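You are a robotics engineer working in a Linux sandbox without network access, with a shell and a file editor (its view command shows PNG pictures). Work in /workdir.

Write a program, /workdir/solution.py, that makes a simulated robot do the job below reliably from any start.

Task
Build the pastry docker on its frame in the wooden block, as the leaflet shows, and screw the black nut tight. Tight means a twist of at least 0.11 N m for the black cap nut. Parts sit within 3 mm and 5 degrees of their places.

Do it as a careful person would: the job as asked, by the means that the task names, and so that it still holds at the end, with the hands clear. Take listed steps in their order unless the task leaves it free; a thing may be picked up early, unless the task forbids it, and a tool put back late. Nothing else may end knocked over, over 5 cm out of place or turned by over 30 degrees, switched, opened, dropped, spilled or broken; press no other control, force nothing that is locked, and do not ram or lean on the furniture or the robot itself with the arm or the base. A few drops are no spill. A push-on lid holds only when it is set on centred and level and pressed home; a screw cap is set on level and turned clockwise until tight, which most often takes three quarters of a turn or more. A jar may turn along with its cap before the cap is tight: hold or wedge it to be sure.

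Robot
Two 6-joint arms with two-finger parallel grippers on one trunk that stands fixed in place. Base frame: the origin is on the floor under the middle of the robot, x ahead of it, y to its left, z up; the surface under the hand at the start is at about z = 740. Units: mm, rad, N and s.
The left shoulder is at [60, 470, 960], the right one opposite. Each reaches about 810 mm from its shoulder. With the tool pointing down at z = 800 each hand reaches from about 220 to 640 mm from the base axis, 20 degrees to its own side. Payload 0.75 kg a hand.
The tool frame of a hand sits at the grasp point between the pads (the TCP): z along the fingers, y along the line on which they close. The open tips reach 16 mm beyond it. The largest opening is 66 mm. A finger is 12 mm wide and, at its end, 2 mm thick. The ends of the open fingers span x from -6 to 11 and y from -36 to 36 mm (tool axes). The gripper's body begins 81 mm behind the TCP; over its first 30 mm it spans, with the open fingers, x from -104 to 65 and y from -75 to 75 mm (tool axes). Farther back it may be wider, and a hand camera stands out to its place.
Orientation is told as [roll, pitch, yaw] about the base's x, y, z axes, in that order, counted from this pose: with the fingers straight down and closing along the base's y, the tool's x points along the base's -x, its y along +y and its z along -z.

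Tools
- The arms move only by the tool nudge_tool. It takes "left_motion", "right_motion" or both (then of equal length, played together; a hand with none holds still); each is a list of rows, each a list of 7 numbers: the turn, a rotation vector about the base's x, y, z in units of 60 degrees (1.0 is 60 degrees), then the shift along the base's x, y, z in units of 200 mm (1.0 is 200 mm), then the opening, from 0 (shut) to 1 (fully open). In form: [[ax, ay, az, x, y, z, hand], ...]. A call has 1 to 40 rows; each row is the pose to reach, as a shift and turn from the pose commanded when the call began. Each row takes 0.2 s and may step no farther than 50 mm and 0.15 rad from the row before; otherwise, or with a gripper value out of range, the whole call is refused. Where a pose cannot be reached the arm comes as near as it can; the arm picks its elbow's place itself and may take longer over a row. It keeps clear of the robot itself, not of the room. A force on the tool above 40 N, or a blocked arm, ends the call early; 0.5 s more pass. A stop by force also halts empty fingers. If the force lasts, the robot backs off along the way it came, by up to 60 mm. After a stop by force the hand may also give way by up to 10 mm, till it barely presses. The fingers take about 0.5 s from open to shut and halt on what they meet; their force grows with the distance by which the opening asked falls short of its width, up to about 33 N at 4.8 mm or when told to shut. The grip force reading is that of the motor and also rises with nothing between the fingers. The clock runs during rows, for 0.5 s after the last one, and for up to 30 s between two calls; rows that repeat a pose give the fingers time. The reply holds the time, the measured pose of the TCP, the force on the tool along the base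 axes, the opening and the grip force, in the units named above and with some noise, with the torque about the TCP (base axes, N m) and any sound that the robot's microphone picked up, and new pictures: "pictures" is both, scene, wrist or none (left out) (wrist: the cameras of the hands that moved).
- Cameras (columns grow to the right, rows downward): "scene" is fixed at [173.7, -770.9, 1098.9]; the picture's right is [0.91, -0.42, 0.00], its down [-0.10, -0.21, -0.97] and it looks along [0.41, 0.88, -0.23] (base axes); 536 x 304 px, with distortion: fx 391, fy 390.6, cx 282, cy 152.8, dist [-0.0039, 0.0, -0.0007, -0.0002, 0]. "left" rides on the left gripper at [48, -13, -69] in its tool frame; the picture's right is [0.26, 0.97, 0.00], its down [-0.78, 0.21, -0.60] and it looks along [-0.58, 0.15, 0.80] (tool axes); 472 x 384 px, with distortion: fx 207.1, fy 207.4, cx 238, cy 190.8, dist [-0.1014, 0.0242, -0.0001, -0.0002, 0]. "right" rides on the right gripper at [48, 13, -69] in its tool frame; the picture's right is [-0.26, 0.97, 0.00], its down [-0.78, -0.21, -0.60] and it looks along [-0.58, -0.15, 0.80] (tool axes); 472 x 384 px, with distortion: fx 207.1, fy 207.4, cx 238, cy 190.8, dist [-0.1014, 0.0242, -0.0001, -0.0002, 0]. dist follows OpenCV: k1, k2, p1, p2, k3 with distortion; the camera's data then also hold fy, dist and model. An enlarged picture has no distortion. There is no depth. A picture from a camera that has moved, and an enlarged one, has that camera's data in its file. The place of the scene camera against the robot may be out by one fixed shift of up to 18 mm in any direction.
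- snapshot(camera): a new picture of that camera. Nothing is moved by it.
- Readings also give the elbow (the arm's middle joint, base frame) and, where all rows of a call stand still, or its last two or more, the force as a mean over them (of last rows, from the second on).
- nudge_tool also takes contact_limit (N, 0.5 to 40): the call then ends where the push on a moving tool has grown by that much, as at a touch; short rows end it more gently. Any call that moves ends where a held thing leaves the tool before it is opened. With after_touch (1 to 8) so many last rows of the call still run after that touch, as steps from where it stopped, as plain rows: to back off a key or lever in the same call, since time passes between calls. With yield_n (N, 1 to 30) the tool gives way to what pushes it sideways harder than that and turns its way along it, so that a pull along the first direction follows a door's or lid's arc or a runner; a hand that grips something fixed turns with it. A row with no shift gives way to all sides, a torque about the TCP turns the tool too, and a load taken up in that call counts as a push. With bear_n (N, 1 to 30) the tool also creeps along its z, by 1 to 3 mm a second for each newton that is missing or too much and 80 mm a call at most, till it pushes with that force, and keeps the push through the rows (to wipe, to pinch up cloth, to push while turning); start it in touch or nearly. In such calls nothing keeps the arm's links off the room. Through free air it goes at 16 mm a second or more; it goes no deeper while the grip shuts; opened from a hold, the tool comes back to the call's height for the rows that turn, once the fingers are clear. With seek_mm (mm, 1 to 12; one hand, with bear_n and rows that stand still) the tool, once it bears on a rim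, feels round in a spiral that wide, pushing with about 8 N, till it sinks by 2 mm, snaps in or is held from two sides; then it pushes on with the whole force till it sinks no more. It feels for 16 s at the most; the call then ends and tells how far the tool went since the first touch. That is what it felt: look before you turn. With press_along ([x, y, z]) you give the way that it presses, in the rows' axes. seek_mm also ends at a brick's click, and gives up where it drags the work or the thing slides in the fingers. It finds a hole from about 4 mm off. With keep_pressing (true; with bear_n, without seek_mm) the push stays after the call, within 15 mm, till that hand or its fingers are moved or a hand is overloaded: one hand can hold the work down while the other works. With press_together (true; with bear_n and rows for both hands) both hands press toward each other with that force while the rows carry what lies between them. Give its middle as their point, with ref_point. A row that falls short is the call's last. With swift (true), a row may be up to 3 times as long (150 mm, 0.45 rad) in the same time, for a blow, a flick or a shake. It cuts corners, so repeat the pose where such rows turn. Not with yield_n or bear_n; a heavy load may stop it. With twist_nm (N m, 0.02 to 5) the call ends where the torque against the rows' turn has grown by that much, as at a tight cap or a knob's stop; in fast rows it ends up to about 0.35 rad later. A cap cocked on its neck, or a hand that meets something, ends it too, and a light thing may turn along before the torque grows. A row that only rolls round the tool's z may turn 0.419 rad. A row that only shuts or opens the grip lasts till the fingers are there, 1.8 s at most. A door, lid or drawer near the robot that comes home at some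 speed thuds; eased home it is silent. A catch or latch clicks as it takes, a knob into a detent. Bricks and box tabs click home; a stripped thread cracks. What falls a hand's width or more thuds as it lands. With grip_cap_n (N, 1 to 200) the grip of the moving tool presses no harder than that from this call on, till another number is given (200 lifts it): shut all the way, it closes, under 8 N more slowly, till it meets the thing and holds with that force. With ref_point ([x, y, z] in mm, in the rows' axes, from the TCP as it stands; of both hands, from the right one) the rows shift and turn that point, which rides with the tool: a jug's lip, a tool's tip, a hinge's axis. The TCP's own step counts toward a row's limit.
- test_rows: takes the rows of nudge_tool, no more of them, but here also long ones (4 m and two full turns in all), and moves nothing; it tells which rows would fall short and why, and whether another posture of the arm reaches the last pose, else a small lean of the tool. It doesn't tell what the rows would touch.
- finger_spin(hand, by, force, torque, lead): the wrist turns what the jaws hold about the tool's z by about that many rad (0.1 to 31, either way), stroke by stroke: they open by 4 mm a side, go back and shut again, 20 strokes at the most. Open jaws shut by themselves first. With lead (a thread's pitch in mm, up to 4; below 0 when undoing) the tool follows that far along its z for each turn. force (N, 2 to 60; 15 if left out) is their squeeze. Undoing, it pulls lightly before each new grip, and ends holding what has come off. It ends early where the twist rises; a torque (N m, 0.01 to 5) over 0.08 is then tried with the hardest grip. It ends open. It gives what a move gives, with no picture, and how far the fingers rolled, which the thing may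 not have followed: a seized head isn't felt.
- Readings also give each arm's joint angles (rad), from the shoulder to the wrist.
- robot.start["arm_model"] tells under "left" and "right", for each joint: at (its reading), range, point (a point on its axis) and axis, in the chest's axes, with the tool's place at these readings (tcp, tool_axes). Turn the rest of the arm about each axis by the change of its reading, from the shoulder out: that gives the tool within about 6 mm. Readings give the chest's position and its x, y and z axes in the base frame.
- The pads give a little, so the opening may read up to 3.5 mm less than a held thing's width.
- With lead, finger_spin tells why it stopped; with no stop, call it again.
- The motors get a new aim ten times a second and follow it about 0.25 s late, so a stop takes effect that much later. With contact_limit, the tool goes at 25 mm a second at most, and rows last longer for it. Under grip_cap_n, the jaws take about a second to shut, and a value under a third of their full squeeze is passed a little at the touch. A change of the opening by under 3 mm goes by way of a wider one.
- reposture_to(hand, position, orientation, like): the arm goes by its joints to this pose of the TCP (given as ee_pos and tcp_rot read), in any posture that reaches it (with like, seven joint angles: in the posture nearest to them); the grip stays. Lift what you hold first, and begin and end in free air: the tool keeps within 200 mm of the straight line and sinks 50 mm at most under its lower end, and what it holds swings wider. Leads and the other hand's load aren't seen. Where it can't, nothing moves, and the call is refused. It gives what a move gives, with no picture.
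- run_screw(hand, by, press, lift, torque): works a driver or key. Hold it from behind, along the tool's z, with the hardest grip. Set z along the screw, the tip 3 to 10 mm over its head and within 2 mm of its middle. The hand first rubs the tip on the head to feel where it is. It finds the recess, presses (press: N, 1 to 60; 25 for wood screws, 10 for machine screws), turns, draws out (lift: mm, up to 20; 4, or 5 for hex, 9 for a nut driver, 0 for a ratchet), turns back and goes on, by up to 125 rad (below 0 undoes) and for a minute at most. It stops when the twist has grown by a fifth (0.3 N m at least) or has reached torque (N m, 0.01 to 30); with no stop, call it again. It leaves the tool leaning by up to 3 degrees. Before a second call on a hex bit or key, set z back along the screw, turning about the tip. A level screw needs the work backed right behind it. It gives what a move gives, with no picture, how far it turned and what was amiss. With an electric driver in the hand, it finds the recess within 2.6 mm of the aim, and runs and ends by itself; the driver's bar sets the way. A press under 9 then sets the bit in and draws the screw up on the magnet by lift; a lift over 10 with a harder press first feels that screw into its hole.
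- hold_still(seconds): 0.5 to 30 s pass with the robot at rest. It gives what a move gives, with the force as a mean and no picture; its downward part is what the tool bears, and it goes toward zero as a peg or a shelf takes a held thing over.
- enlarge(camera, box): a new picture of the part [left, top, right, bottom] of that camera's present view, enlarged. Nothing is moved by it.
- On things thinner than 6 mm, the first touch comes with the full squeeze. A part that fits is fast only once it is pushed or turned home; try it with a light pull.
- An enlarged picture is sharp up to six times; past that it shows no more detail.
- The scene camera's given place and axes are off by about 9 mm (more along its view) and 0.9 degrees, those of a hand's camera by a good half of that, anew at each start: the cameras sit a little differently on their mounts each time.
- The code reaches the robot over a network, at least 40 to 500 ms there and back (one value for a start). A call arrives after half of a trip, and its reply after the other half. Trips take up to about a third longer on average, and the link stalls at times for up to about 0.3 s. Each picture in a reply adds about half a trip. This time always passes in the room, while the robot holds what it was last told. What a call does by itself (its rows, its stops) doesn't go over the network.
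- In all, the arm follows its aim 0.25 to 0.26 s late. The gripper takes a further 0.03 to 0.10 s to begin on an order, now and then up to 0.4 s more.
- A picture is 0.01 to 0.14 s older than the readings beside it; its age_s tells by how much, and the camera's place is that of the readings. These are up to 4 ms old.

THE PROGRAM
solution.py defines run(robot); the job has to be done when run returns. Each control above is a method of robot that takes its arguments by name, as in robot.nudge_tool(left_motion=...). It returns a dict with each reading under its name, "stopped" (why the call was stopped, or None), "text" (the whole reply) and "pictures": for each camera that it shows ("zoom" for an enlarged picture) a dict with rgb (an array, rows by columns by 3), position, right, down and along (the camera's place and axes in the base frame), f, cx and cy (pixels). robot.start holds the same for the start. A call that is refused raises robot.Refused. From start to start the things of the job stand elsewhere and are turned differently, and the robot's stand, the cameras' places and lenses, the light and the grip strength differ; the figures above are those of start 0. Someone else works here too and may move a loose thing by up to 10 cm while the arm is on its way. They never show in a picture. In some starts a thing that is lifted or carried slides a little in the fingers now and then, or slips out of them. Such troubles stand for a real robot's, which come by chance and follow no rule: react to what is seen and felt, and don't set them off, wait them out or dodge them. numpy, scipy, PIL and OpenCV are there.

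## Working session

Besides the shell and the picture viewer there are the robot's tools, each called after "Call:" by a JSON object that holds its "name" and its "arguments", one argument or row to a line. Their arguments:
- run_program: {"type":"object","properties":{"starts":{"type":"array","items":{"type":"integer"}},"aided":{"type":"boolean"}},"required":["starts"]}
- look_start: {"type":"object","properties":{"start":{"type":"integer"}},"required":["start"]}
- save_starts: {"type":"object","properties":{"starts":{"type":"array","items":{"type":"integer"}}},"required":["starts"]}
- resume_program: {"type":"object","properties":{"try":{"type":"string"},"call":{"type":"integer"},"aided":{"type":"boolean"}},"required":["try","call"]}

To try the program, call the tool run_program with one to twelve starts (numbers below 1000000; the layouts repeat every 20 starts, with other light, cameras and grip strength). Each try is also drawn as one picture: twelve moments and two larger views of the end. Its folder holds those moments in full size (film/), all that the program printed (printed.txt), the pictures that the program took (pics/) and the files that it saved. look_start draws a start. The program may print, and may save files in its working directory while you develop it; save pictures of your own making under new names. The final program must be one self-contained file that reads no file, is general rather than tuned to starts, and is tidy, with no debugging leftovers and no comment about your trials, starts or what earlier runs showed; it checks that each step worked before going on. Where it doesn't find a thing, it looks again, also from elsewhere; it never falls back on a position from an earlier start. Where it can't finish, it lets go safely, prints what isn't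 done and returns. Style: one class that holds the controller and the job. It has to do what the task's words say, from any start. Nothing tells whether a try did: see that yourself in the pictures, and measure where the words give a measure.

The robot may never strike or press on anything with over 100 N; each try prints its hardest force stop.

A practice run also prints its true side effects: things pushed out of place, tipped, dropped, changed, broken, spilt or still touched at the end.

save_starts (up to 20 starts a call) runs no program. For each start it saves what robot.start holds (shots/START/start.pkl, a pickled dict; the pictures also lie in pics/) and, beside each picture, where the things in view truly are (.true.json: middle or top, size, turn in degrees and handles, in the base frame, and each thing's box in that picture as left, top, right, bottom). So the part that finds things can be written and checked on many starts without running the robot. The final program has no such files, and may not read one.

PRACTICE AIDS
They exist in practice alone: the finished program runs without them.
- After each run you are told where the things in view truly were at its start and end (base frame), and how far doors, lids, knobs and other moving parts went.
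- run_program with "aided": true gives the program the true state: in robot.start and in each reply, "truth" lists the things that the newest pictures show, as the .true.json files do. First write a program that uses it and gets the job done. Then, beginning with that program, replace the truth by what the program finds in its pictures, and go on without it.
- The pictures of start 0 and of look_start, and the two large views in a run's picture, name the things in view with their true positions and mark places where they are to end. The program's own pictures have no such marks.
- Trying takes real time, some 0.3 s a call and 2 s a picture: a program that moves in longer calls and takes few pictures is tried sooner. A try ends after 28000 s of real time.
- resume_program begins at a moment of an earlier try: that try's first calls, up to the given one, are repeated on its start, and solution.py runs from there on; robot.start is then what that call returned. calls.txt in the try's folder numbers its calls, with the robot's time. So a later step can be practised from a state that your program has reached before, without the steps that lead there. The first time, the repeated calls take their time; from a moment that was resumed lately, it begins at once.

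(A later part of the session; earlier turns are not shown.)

```bash
cd /workdir && ls && wc -l src/*.py && cat mk.sh x8.py && cat src/1_geom.py src/2_vision.py
```

```text
__pycache__
an1.py
an2.py
an3.py
an4.py
an5.py
an6.py
base.py
dev.py
e1.py
e2.py
e3.py
e4.py
fit0.py
g.py
kin.py
lay.py
mk.sh
mont.py
pics
runs
shots
solution.py
src
start0
t1.py
t2.py
t3.py
t4.py
t5.py
t6.py
t7.py
v
x1.py
x2.py
x3.py
x4.py
x5.py
x6.py
x7.py
x8.py
x9.py
  161 src/1_geom.py
  200 src/2_vision.py
   42 src/2b_blobs.py
  222 src/3_ctrl.py
  452 src/4_job.py
   49 src/9_dev.py
 1126 total
#!/bin/bash
cat src/[1-8]*.py src/9_dev.py > solution.py
if [ -n "$2" ]; then echo "BLOB='$(base64 -w0 $2)'" >> solution.py; fi
cat $1 >> solution.py
python -c "import solution"
def run(robot):
    d=Dev(robot)
    try: d.run()
    finally: d.dump()
"""Builds the pastry docker: wheels and spacers in turn onto the axle, then the cap nut, screwed tight.

The arms are soft and their readings are off by several degrees, so all fine work is measured with
the hand cameras: outlines of the parts are fitted to enlarged pictures, and the same fits calibrate
the arms as the job goes on. Lengths are in mm, angles in rad.
"""
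from types import SimpleNamespace

import cv2
import numpy as np
from scipy.ndimage import map_coordinates
from scipy.optimize import least_squares
from scipy.spatial.transform import Rotation

DEG = np.pi / 180
UP = np.array([0.0, 0.0, 1.0])
TOOL_DOWN = np.diag([-1.0, 1.0, -1.0])
TABLE_Z = 740.0

# The leaflet's order, and the parts' measures. A part's origin is the middle of its underside.
ORDER = ("wheel", "spacer", "wheel", "spacer", "wheel", "spacer", "wheel", "nut")
WIDTH = {"wheel": 51.0, "spacer": 19.0, "nut": 26.0}
HEIGHT = {"wheel": 10.0, "spacer": 10.0, "nut": 17.0}
GRIP_HEIGHT = {"wheel": 3.0, "spacer": 3.8, "nut": 6.0}
GOOD_FIT = {"wheel": 0.38, "spacer": 0.38, "nut": 0.38, "tip": 0.52, "collar": 0.55}
PITCH = 30 * DEG
AXLE_LENGTH = 81.5
HANDLE_HEIGHT = 78.0

# The nut: how far below the tip its underside lies when set on and when home, the swing of the hand
# to each side in a stroke, and the twists (N m) that it must have and that are aimed at.
NUT_SET_ON, NUT_HOME = 3.5, 9.5
STROKE = 50 * DEG
TIGHT, AIMED_TWIST = 0.11, 0.2

# Weights of red, green and blue that make a part brighter than whatever lies behind it.
TINT = {"wheel": (-0.75, 0.0, 1.0), "spacer": (0.7, -1.0, 0.0), "nut": (-0.6, -0.6, 0.3),
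        "collar": (-0.9, 0.0, 1.0), "tip": (-0.9, 0.0, 1.0), "fingers": (-0.5, -0.3, 0.0)}

# The arms: the joints that move, how far friction holds each behind its aim, and where the fingers end.
JOINTS = [0, 1, 3, 4, 5, 6]
FRICTION = np.array([0.0046, 0.0135, 0.007, 0.0025, 0.003, 0.005])
FINE_JOINTS = np.array([0, 1, 0, 1, 1, 0])
FINGERTIPS = np.array([3.4, 0.0, 16.0])
FULL_OPENING = 66.0
LEAN = 24 * DEG
REACH = 675.0
WRIST_REACH = 584.0


# ---------------------------------------------------------------------------------------- geometry

def turn(vector):
    return cv2.Rodrigues(np.array(vector, float))[0]


def turn_of(matrix):
    return Rotation.from_matrix(matrix).as_rotvec()


def unit(vector):
    return vector / np.maximum(np.linalg.norm(vector, axis=-1, keepdims=True), 1e-9)


def swing(start, end):
    """The shortest turn that takes one direction into another."""
    axis = np.cross(start, end)
    return turn(unit(axis) * np.arctan2(np.linalg.norm(axis), np.dot(start, end)))


def pose(position, axes=np.eye(3)):
    matrix = np.eye(4)
    matrix[:3, :3], matrix[:3, 3] = axes, position
    return matrix


def inverse(frame):
    return pose(-frame[:3, :3].T @ frame[:3, 3], frame[:3, :3].T)


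def carry(frame, points):
    return np.asarray(points, float) @ frame[:3, :3].T + frame[:3, 3]


def shifted(frame, shift):
    return pose(frame[:3, 3] + shift, frame[:3, :3])


def gap(start, end):
    """Shift and turn from one pose to another, along the base's axes."""
    return np.r_[end[:3, 3] - start[:3, 3], turn_of(end[:3, :3] @ start[:3, :3].T)]


def spin_of(frame):
    level = swing(frame[:3, 2], UP) @ frame[:3, 0]
    return np.arctan2(level[1], level[0])


def spin_to(start, end):
    return np.arctan2(end[1] - start[1], end[0] - start[0])


def upright(frame):
    return pose(frame[:3, 3], turn(UP * spin_of(frame)))


def wrapped(angle, period):
    return (angle + period / 2) % period - period / 2


def tilt_of(frame):
    return np.arccos(np.clip(frame[2, 2], -1, 1))


def between(start, end, share):
    change = gap(start, end) * share
    return pose(start[:3, 3] + change[:3], turn(change[3:]) @ start[:3, :3])


def leaning(heading, lean):
    """Tool axes with the jaws level and the fingers leaning out along a heading."""
    return turn(UP * heading) @ turn([0, -lean, 0]) @ TOOL_DOWN


def chain(arm, joints):
    """The pose of the fingertips at these joint angles, and how it changes with each joint."""
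    frame, axes, points = np.eye(4), [], []
    for axis, point, angle in zip(arm.axes, arm.points, joints - arm.home_joints):
        axes.append(frame[:3, :3] @ axis)
        points.append(carry(frame, point))
        rotation = turn(axis * angle)
        frame = frame @ pose(point - rotation @ point, rotation)
    frame, axes = frame @ arm.home, np.array(axes)
    return frame, np.r_[np.cross(axes, frame[:3, 3] - points).T, axes.T]


def within_reach(arm, goal):
    """The goal, with the fingers leaning farther out if the wrist would not get there otherwise."""
    for _ in range(60):
        wrist = carry(goal, arm.wrist) - arm.shoulder
        if np.linalg.norm(wrist) < WRIST_REACH:
            break
        goal = pose(goal[:3, 3], turn(unit(np.cross(wrist, UP)) * 0.5 * DEG) @ goal[:3, :3])
    return goal


def solve_joints(arm, goal, joints, fine=False):
    """Joint angles near the given ones that bring the fingertips to a pose, the elbow kept bent.

    A fine move minds only the position and uses only the fine joints."""
    scale = np.repeat([1.0, 0.0 if fine else 200.0], 3)
    for _ in range(40):
        frame, slopes = chain(arm, joints)
        miss, slopes = gap(frame, goal) * scale, slopes * scale[:, None] * (FINE_JOINTS if fine else 1)
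        if np.linalg.norm(miss) < 0.01:
            break
        step = np.linalg.solve(slopes.T @ slopes + 4 * np.eye(6), slopes.T @ miss)
        joints = joints + step * min(1.0, 0.25 / np.abs(step).max())
        joints[2] = max(joints[2], 0.25)
    return joints


# ---------------------------------------------------------------------------------------- pictures

def project(view, points):
    """Pixels at which points appear. A view holds a picture, its lens data and its camera's pose."""
    local = carry(inverse(view.frame), points)
    flat = local[..., :2] / np.maximum(local[..., 2:], 1e-3)
    square = np.minimum((flat ** 2).sum(-1, keepdims=True), 3.0)
    return view.centre + view.f * flat * (1 + view.k1 * square + view.k2 * square ** 2)


def rays(view, pixels):
    bent = (np.asarray(pixels, float) - view.centre) / view.f
    flat = bent
    for _ in range(8):
        square = (flat ** 2).sum(-1, keepdims=True)
        flat = bent / (1 + view.k1 * square + view.k2 * square ** 2)
    return unit(np.concatenate([flat, np.ones_like(flat[..., :1])], -1) @ view.frame[:3, :3].T)


def on_level(view, pixels, height):
    """Where the rays through these pixels meet the level plane at that height."""
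    eye, way = view.frame[:3, 3], rays(view, pixels)
    return eye + way * (height - eye[2]) / np.minimum(way[..., 2:], -0.05)


def arc(radius, height, angles):
    """Points of a level circle and their tangents."""
    cos, sin = np.cos(angles), np.sin(angles)
    return np.c_[radius * cos, radius * sin, 0 * cos + height], np.c_[-sin, cos, 0 * cos]


def flanks(low, high, eye, count):
    """The two outline edges of an upright cone between two (radius, height) pairs."""
    slope = (high[0] - low[0]) / (high[1] - low[1])
    spread = np.arccos(np.clip((low[0] + slope * (eye[2] - low[1])) / np.hypot(eye[0], eye[1]), -1, 1))
    angles = np.arctan2(eye[1], eye[0]) + np.array([spread, -spread])
    foot, head = arc(*low, angles)[0], arc(*high, angles)[0]
    points = foot[:, None] + (head - foot)[:, None] * np.linspace(0, 1, count)[:, None]
    return points.reshape(-1, 3), np.repeat((head - foot) * [[1], [-1]], count, axis=0)


def spikes(eye):
    """Outline of the outer half of a wheel's spikes, without what the hub hides."""
    points, tangents = [], []
    for angle in np.arange(12) * PITCH:
        out = np.array([np.cos(angle), np.sin(angle), 0.0])
        spike = pose([0, 0, 5], np.c_[np.cross(UP, out), UP, out])
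        local = carry(inverse(spike), eye)
        facing = np.arctan2(local[1], local[0]) + np.pi * (local[2] > 25.5)
        sides, end = flanks((2.38, 20.5), (1.45, 24.7), local, 4), arc(1.28, 25.5, facing + np.array([-0.4, 0, 0.4]))
        points.append(carry(spike, np.r_[sides[0], end[0]]))
        tangents.append(np.r_[sides[1], end[1] * (1 if local[2] > 25.5 else -1)] @ spike[:3, :3].T)
    points, tangents = np.concatenate(points), np.concatenate(tangents)
    at_top = points + (eye - points) * (10 - points[:, 2:]) / (eye[2] - points[:, 2:])
    free = np.hypot(at_top[:, 0], at_top[:, 1]) > 16.2
    return points[free], tangents[free]


def dome(eye, angles):
    """Points and tangents where the line of sight grazes the nut's dome."""
    out, along = arc(1, 0, angles)
    rise = np.clip(np.arctan2(10 - out @ eye, eye[2] - 15), S['d0'], np.arccos(S['ni'] / S['dr']))
    return out * S['dr'] * np.cos(rise)[:, None] + np.outer(S['dc'] + S['dr'] * np.sin(rise), UP), along


def finger_edges():
    """Outline of the open fingers, from the middle between their ends."""
    points, tangents = [], []
    for side in (1, -1):
        for start, way in (((5.05, S['w']/2+S['t'], 0), (S['a1']*20, S['a2']*20, -20)), ((5.05, S['w']/2, 0), (-10.1, 0, 0)),
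                           ((-5.05, S['w']/2, 0), (-S['a3']*25, S['a4']*25, -25))):
            points.append((np.array(start) + np.outer(np.linspace(0.1, 0.9, 12), way)) * [1, side, 1])
            tangents.append(np.tile(np.multiply(way, [side, 1, side]) * (1 if way[0] < 0 else -1), (12, 1)))
    return np.concatenate(points), np.concatenate(tangents)


S = dict(coarse=2.2, w=66., t=1.68, a1=.208, a2=.43, a3=.31, a4=.085, hub=15.6, hubz=10., mouth=4.26, sr=9.5, sb=.4, sh=10., nr=12.24, nz=11.42, nf=12.54, nl=.36, nfz=0., d0=.835, dr=18.3, dc=-.57, ni=7.11, niz=17.15, tr=1.97, cr=2.95, tl=11.1, col=9.)


def outline(kind, eye):
    """A thing's edges as seen from the eye: points, tangents, and which are outer edges."""
    near = np.arctan2(eye[1], eye[0])
    far, half, full = near + np.pi, np.linspace(-1, 1, 30), np.arange(30) * np.pi / 15
    if kind == "wheel":
        outer, inner = [spikes(eye)], [arc(S['hub'], 10, far + 1.3 * half), arc(S['mouth'], 10, full)]
    elif kind == "spacer":
        outer = [arc(S['sr']-S['sb'], S['sh'], far + 0.8 * half), arc(S['sr'], S['sb'], near + 1.35 * half),
                 flanks((S['sr'], 1), (S['sr'], 9), eye, 8)]
        inner = [arc(S['mouth'], S['sh'], full)]
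    elif kind == "nut":
        outer = [dome(eye, far + 1.2 * half), arc(S['nf'], 0, near + 1.2 * half), arc(S['nr'], S['nz'], near + 1.3 * half)]
        inner = []
    elif kind == "fingers":
        outer, inner = [finger_edges()], []
    elif kind == "collar":
        outer, inner = [arc(S['col'], 0, far + np.sign(half) * 0.5 + 2.6 * half)], []
    else:
        outer = []
        inner = [flanks((S['cr'], -S['tl']+.5), (S['cr'], -2), eye, 16), arc(S['tr'], 0, full),
                 arc(S['cr'], -S['tl'], near + 1.2 * half[::2])]
    points, tangents = (np.concatenate(column) for column in zip(*(outer + inner)))
    return points, tangents, np.arange(len(points)) < sum(len(edge[0]) for edge in outer)


def traced(view, kind, frame):
    """A posed thing's edge points, their pixels, their outward normals in space and in the picture."""
    eye = view.frame[:3, 3]
    points, tangents, outer = outline(kind, carry(inverse(frame), eye))
    points = carry(frame, points)
    normals = np.cross(points - eye, tangents @ frame[:3, :3].T)
    across = normals @ view.frame[:3, :2]
    size = np.maximum(np.linalg.norm(across, axis=1, keepdims=True), 1e-9)
    return points, project(view, points), normals / size, across / size, outer


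def search_outline(view, kind, guesses, slack):
    """Slides each guessed pose across the picture by up to slack, to where it meets most edges.

    Gives the poses so found, the best first."""
    eye = view.frame[:3, 3]
    per_mm = view.f / max(carry(inverse(view.frame), guesses[0][:3, 3])[2], 80)
    cell = max(1.0, per_mm * (0.2 if kind == "tip" else 0.4))
    small = cv2.resize(cv2.GaussianBlur(view.rgb, (0, 0), cell), None, fx=1 / cell, fy=1 / cell)
    reach = int(slack * per_mm / cell) + 1
    pad = 2 * reach + 1
    slopes = np.stack([cv2.Sobel(small, -1, 1, 0), cv2.Sobel(small, -1, 0, 1)]) / 8
    slopes = np.pad(slopes, ((0, 0), (pad, pad), (pad, pad), (0, 0)))
    tinted, cap = slopes @ np.float32(TINT[kind]), 0.03 * view.rgb.mean()
    plain = slopes[..., 0 if kind != "wheel" else 1]
    found = []
    for guess in guesses:
        _, pixels, _, across, outer = traced(view, kind, guess)
        total = np.zeros((pad, pad), np.float32)
        corners = np.round((pixels + 0.5) / cell - 0.5).astype(int) + pad - reach
        for (u, v), (nu, nv), is_outer in zip(corners, np.float32(across), outer):
            window = (tinted if is_outer else plain)[:, max(v, 0):v + pad, max(u, 0):u + pad]
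            if window.shape[1:] == total.shape:
                slope = window[0] * nu + window[1] * nv
                total += np.clip(-slope if is_outer else np.abs(slope), 0, cap)
        v, u = np.unravel_index(total.argmax(), total.shape)
        middle = guess[:3, 3]
        way = rays(view, project(view, middle) + (np.array([u, v]) - reach) * cell)
        axes = swing(unit(middle - eye), way) @ guess[:3, :3]
        found.append((total[v, u] / len(pixels), pose(eye + way * np.linalg.norm(middle - eye), axes)))
    return [frame for _, frame in sorted(found, key=lambda entry: -entry[0])]


def edge_offsets(image, tint, pixels, across, outer, reach):
    """How far along its normal the picture's edge lies from each pixel, and how clear it is (0 to 1)."""
    steps = np.arange(-reach - 1, reach + 1.01, 0.5)
    beside = across[:, ::-1] * [1, -1]
    spots = (pixels[:, None, None] + across[:, None, None] * steps[:, None, None]
             + beside[:, None, None] * np.array([[-1.5], [0.0], [1.5]]))
    colours = np.stack([map_coordinates(image[..., c], [spots[..., 1], spots[..., 0]], order=1,
                                        mode="nearest").mean(2) for c in range(3)], -1)
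    change, steps = colours[:, 2:] - colours[:, :-2], steps[1:-1]
    strength = np.where(outer[:, None], -change @ np.array(tint), np.linalg.norm(change, axis=2) / 1.5)
    peak = np.clip((strength * np.exp(-0.7 * (steps / reach) ** 2)).argmax(1), 1, len(steps) - 2)
    before, top, after = (strength[np.arange(len(peak)), peak + k] for k in (-1, 0, 1))
    inside = ((pixels > 2) & (pixels < np.array(image.shape[1::-1]) - 3)).all(1)
    valid = inside & (top >= before) & (top >= after) & (top > 0)
    offsets = steps[peak] + valid * 0.25 * (before - after) / np.minimum(before - 2 * top + after, -1e-6)
    return offsets, valid * top ** 2 / (top ** 2 + (0.015 * image.mean()) ** 2)


def fit_outline(view, kind, frame, prior, spread):
    """Refines a pose on the picture's edges, held to the prior within spread (mm, rad).

    Gives the pose and the share of the outline that lies on a clear edge."""
    image = cv2.GaussianBlur(view.rgb, (0, 0), 0.9)
    hold = np.repeat(1 / np.array(spread, float) ** 2, 3)
    coarse = S['coarse'] if kind == "nut" else 1.0
    for reach in coarse * np.array([9, 7, 5, 4, 3, 3, 2.5]):
        points, pixels, normals, across, outer = traced(view, kind, frame)
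        offsets, clear = edge_offsets(image, TINT[kind], pixels, across, outer, reach)
        scale = view.f / carry(inverse(view.frame), points)[:, 2:]
        slopes = scale * np.c_[normals, np.cross(points - frame[:3, 3], normals)]
        to_prior, step = gap(frame, prior), np.zeros(6)
        to_prior[3:] = turn_of(swing(frame[:3, 2], prior[:3, 2]))
        for _ in range(5):
            weighted = slopes.T * clear / (1 + ((offsets - slopes @ step) / (0.3 * reach)) ** 2)
            step = np.linalg.solve(weighted @ slopes + np.diag(hold), weighted @ offsets + hold * to_prior)
        frame = pose(frame[:3, 3] + step[:3], turn(step[3:]) @ frame[:3, :3])
    misses = offsets - slopes @ step
    fit_outline.cost = np.mean(clear * np.log1p((misses / .75 / coarse) ** 2))
    return frame, float(np.mean(clear * (np.abs(misses) < 1.3 * coarse)))


def locate(view, kind, guesses, slack, spread):
    """Finds a thing near one of its guessed poses in an enlarged picture. Gives its pose and the fit's score."""
    if kind == "nut":
        view = SimpleNamespace(**{**vars(view), "rgb": np.sqrt(255 * view.rgb)})
    eye = view.frame[:3, 3]
    depths = np.linspace(-0.18, 0.18, 13) if kind == "fingers" else (-0.06, -0.03, 0.0, 0.03, 0.06)
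    starts = search_outline(view, kind, [shifted(guess, (guess[:3, 3] - eye) * depth)
                                         for guess in guesses for depth in depths], slack)
    fits = [fit_outline(view, kind, start, max(guesses, key=lambda guess: guess[:3, 2] @ start[:3, 2]), spread)
            for start in starts[:3] + guesses[:1]]
    return max(fits, key=lambda fit: fit[1])
```

```bash
cd /workdir && cat src/2b_blobs.py src/3_ctrl.py
```

```text
def blobs(view, kind, height):
    """Outlines, on the level plane at that height, of the patches of a kind's colour that lie on wood or board."""
    red, green, blue = np.moveaxis(cv2.GaussianBlur(view.rgb, (0, 0), 0.6), -1, 0)
    warm = (blue < 0.78 * red) & (green > 0.6 * red) & (red > 40)
    usual = np.median(red[warm]) if warm.any() else 150.0
    if kind == "wheel":
        mask = (blue > 0.8 * red) & (blue > 0.45 * usual)
    elif kind == "nut":
        mask = (red < 0.42 * usual) & (blue > 0.45 * red) | (red < 0.25 * usual) & (green > 0.6 * red)
    else:
        mask = (green < 0.56 * red) & (red > 0.25 * usual)
    found = []
    for contour in cv2.findContours(np.uint8(mask), cv2.RETR_EXTERNAL, cv2.CHAIN_APPROX_NONE)[0]:
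        if cv2.contourArea(contour) < 20:
            continue
        patch = cv2.drawContours(np.zeros(mask.shape, np.uint8), [contour], 0, 1, -1)
        around = cv2.dilate(patch, np.ones((11, 11))) > cv2.dilate(patch, np.ones((5, 5)))
        if warm[around].mean() > 0.55:
            found.append(np.float32(on_level(view, contour[:, 0], height)[:, :2]))
    return found


def spot_parts(view, kind):
    """Rough places of the patches in a wide picture that have the colour and size of a part."""
    places = []
    for edge in blobs(view, kind, TABLE_Z + 5 + HEIGHT[kind] / 2):
        middle, sides, _ = cv2.minAreaRect(edge)
        if 0.65 * WIDTH[kind] < min(sides) and max(sides) < 1.15 * WIDTH[kind] + 1.3 * HEIGHT[kind]:
            places.append(np.array([*middle, TABLE_Z + 5]))
    return places


def spot_handle(view):
    """Middle and direction of the frame's red handle, or None."""
    for edge in blobs(view, "handle", TABLE_Z + HANDLE_HEIGHT):
        middle, sides, angle = cv2.minAreaRect(edge)
        if 75 < max(sides) < 125 and 14 < min(sides) < 45:
            angle = (angle + 90 * (sides[1] > sides[0])) * DEG
            return np.array([*middle, TABLE_Z + HANDLE_HEIGHT]), np.array([np.cos(angle), np.sin(angle), 0.0])
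    return None


# ------------------------------------------------------------------------------------------- robot

class Docker:
    """The controller and the job. Hand poses are those of the point between the fingers' ends."""

    def __init__(self, robot):
        self.robot = robot
        self.reading = robot.start
        self.arms = [self.new_arm(name) for name in ("left", "right")]
        self.builder, self.helper = self.arms
        self.working = None
        self.spotted, self.rejected = [], []
        self.tip = self.handle = None
        self.level = 0

    # ---- arms

    def new_arm(self, name):
        start = self.robot.start
        model, lens = start["arm_model"][name], start["pictures"][name]
        chest = pose(start["chest position"], np.array(start["chest axes"]).T)
        tool = pose(model["tcp"], Rotation.from_matrix(np.array(model["tool_axes"]).T).as_matrix())
        arm = SimpleNamespace(
            name=name, lens=lens, home=chest @ tool @ pose(FINGERTIPS), home_joints=np.array(model["at"])[JOINTS],
            points=carry(chest, model["point"])[JOINTS], axes=unit(np.array(model["axis"])[JOINTS] @ chest[:3, :3].T),
            offsets=np.zeros(6), camera_twist=np.zeros(3), things=[], calibrated=False,
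            aim=None, push=np.zeros(6), extra_lag=np.zeros((2, 6)), opening=FULL_OPENING)
        arm.shoulder, arm.joints = arm.points[1], arm.home_joints
        arm.wrist = carry(inverse(arm.home), arm.points[4])
        arm.nominal_mount = inverse(self.read_pose(arm)) @ self.camera_pose(lens)
        arm.mount = arm.nominal_mount
        return arm

    def read_pose(self, arm):
        axes = Rotation.from_euler("xyz", self.reading[arm.name + "_tcp_rot"]).as_matrix() @ TOOL_DOWN
        return pose(self.reading[arm.name + "_ee_pos"], axes) @ pose(FINGERTIPS)

    def take(self, reading):
        self.reading = reading
        for arm in self.arms:
            arm.joints = solve_joints(arm, self.read_pose(arm), np.array(reading[arm.name + "_joint angles"])[JOINTS])

    def hand(self, arm, joints=None):
        """Where the hand truly is, as far as the calibration tells."""
        return chain(arm, (arm.joints if joints is None else joints) + arm.offsets)[0]

    def heading_to(self, arm, point):
        return np.arctan2(point[1] - arm.shoulder[1], point[0] - arm.shoulder[0])

    def lag(self, arm, joints, push):
        """How far each joint's aim has to lead it: by its sag, and by its friction the way it is pushed."""
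        reach = np.linalg.norm((chain(arm, joints)[0][:3, 3] - arm.shoulder)[:2])
        sag = np.array([0, -3.8e-5 * reach, -0.010, 0, -0.001, 0])
        return sag + push * FRICTION + (arm.extra_lag[0] * (1 - push) + arm.extra_lag[1] * (1 + push)) / 2

    def regain_aim(self, arm):
        """Gives the arm a known aim at its present place; all rows are counted from the aim."""
        arm.push = np.zeros(6)
        arm.aim = chain(arm, arm.joints + self.lag(arm, arm.joints, arm.push))[0] @ pose(-FINGERTIPS)
        angles = Rotation.from_matrix(arm.aim[:3, :3] @ TOOL_DOWN).as_euler("xyz")
        self.take(self.robot.reposture_to(hand=arm.name, position=arm.aim[:3, 3].tolist(), orientation=angles.tolist(),
                                          like=list(self.reading[arm.name + "_joint angles"])))

    def send(self, arm, aims, **options):
        """Plays tool aims as rows. Gives the reason for an early stop, or None."""
        for first in range(0, len(aims), 40):
            batch, rows = aims[first:first + 40], []
            for aim in batch:
                change = gap(arm.aim, aim)
                rows.append([*(change[3:] / (60 * DEG)), *(change[:3] / 200), arm.opening / FULL_OPENING])
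            self.take(self.robot.nudge_tool(**{arm.name + "_motion": np.array(rows).tolist()}, **options))
            arm.aim = batch[-1]
            if self.reading["stopped"]:
                stopped = self.reading["stopped"]
                self.regain_aim(arm)
                return stopped
        return None

    def glide(self, arm, *goals, pace=26.0, free=True, fine=False, **options):
        """Moves the hand along straight lines through the goals, at about pace mm a row.

        Each joint's aim leads it by its lag. In free air, what is then missed improves the lags."""
        start, path = self.hand(arm), []
        for goal in goals:
            change = gap(start, goal)
            count = int(max(np.linalg.norm(change[:3]), 250 * np.linalg.norm(change[3:])) / pace) + 1
            path += [between(start, goal, k / count) for k in range(1, count + 1)]
            start = goal
        last = path[-2] if len(path) > 1 else self.hand(arm)
        path[-1:] = [between(last, start, share) for share in (0.65, 0.92, 1.0)]
        joints, aims = arm.joints, [arm.aim]
        arm.push = arm.push * (FINE_JOINTS if fine else 1)
        for step in path:
            wanted = solve_joints(arm, within_reach(arm, step), joints + arm.offsets, fine) - arm.offsets
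            arm.push, joints = np.clip(arm.push + (wanted - joints) / 0.0005, -1, 1), wanted
            aim = chain(arm, joints + self.lag(arm, joints, arm.push))[0] @ pose(-FINGERTIPS)
            count = int((np.linalg.norm(gap(aims[-1], aim).reshape(2, 3), axis=1) / (48, 0.14)).max()) + 1
            aims += [between(aims[-1], aim, k / count) for k in range(1, count + 1)]
        stopped = self.send(arm, aims[1:], **options)
        if free and not stopped:
            shares = np.array([1 - arm.push, 1 + arm.push]) / 2
            arm.extra_lag = np.clip(arm.extra_lag + 0.2 * shares * (joints - arm.joints), -0.015, 0.015)
        return stopped

    def settle(self, arm, goal, within, tries=5):
        """Glides to a pose and corrects until the hand is within (across, in height) mm of it."""
        for _ in range(tries):
            self.glide(arm, goal)
            miss = gap(self.hand(arm), goal)
            self.note("settle", miss[:3], miss[3:] / DEG)
            if np.hypot(miss[0], miss[1]) < within[0] and abs(miss[2]) < within[1]:
                return True
        return False

    def set_opening(self, arm, opening, **options):
        arm.opening = float(np.clip(opening, 0, FULL_OPENING))
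        self.send(arm, [arm.aim] * 2, **options)
        return self.reading[arm.name + "_grip_width"]

    # ---- cameras

    @staticmethod
    def camera_pose(picture):
        axes = np.c_[picture["right"], picture["down"], picture["along"]]
        return pose(picture["position"], Rotation.from_matrix(axes).as_matrix())

    def camera(self, arm, joints=None):
        return self.hand(arm, joints) @ pose(0, turn(arm.camera_twist)) @ arm.mount

    def as_view(self, arm, picture, joints):
        bend = picture.get("dist", (0.0, 0.0))
        return SimpleNamespace(rgb=np.float32(picture["rgb"]), frame=self.camera(arm, joints), joints=joints,
                               f=picture["f"], centre=np.array([picture["cx"], picture["cy"]]), k1=bend[0], k2=bend[1])

    def look(self, arm, point=None, radius=None):
        """A picture of the hand's camera: all of it, or enlarged to show radius mm around a point."""
        if point is None:
            picture = self.robot.snapshot(camera=arm.name)["pictures"][arm.name]
        else:
            whole = self.as_view(arm, arm.lens, arm.joints)
            size = np.array(whole.rgb.shape[1::-1])
            pixels = project(whole, point + radius * np.r_[whole.frame[:3, :2].T, -whole.frame[:3, :2].T])
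            half = size * np.clip((np.ptp(pixels, axis=0) / size).max(), 1 / 6, 0.9) / 2
            middle = np.clip(project(whole, point), half, size - half)
            box = np.r_[middle - half, middle + half].round().astype(int).tolist()
            picture = self.robot.enlarge(camera=arm.name, box=box)["pictures"]["zoom"]
        read = self.camera_pose(picture) @ inverse(arm.nominal_mount)
        return self.as_view(arm, picture, solve_joints(arm, read, arm.joints))

    def find_camera(self, arm):
        """Measures how the camera sits on its mount, by the open fingers that it sees."""
        hand = self.hand(arm)
        view = self.look(arm, hand[:3, 3], 45)
        fingers, score = locate(view, "fingers", hand, 14, (20, 0.002))
        self.seen(view, "fingers", fingers, score)
        if score > 0.7:
            arm.mount = shifted(arm.mount, -carry(inverse(hand), fingers[:3, 3]))
        return score > 0.7

    def viewpoint(self, arm, point, distance, heading=None, lean=LEAN):
        """A hand pose from which the camera sees a point at that distance, clear of the fingers."""
        axes = leaning(self.heading_to(arm, point) if heading is None else heading, lean)
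        return pose(point - axes @ (arm.mount[:3, 3] + distance * unit(np.array([-0.25, -arm.mount[1, 3] / distance, 1]))), axes)

    def note(self, *words):
        pass

    def seen(self, view, kind, frame, score):
        pass

    def measure(self, arm, kind, guess, slack, spread=(20, 0.01), spin_known=False):
        """Enlarges a thing near its guessed pose. Gives the joint angles and its pose before the camera, or None."""
        middle = carry(guess, [0, 0, HEIGHT.get(kind, -10) / 2])
        view = self.look(arm, middle, WIDTH.get(kind, 18) / 2 + slack + 4)
        frame, score = locate(view, kind, guess, slack, spread, spin_known)
        self.seen(view, kind, frame, score)
        return (view.joints, inverse(view.frame) @ frame) if score > GOOD_FIT[kind] else None

    def placed(self, arm, found):
        """The pose in the room of what was measured."""
        return self.camera(arm, found[0]) @ found[1]

    def sight(self, arm, thing, slack):
        """Measures a resting thing anew and lets that improve the calibration. Tells whether it was there."""
        spread = (20, 0.15 if thing.kind == "wheel" else 0.01)
        found = self.measure(arm, thing.kind, thing.frame, slack, spread, bool(thing.sightings) and slack < 8)
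        if found is None:
            return False
        frame = self.placed(arm, found)
        if arm.calibrated and np.linalg.norm(gap(thing.frame, frame)[:3]) > 4:
            thing.sightings = []
        if not arm.calibrated or tilt_of(frame) < 2 * DEG:
            if not thing.sightings:
                arm.things.append(SimpleNamespace(kind=thing.kind, sightings=thing.sightings))
            thing.sightings.append(found)
            if thing.kind == "wheel" or len(thing.sightings) > 1:
                self.calibrate(arm)
        thing.frame = self.placed(arm, found)
        return True

    def calibrate(self, arm):
        """Fits the joints' offsets and the camera's twist so that things seen stay put and wheels lie level."""
        usual = DEG * np.array([0.1, 2, 2, 4, 4, 4, 0.5, 0.5, 0.5])

        def misses(values):
            arm.offsets, arm.camera_twist = values[:6], values[6:]
            found = [values / usual]
            for thing in arm.things:
                frames = np.array([self.placed(arm, found) for found in thing.sightings])
                if len(frames) > 1:
                    found.append((frames[:, :3, 3] - frames[:, :3, 3].mean(0)) / (0.35, 0.35, 0.5))
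                if len(frames) and thing.kind == "wheel":
                    spins = wrapped(np.array([spin_of(frame) - spin_of(frames[0]) for frame in frames]), PITCH)
                    found += [frames[:, :2, 2] / (0.15 * DEG), (spins - spins.mean()) / (0.25 * DEG)]
            return np.concatenate([np.ravel(miss) for miss in found])

        fit = least_squares(misses, np.r_[arm.offsets, arm.camera_twist], x_scale=usual, loss="soft_l1",
                            f_scale=2.0, ftol=1e-3, max_nfev=25)
        misses(fit.x)
        self.note("calibration", fit.x / DEG, "rms", float(np.sqrt(np.mean(fit.fun ** 2))))
```

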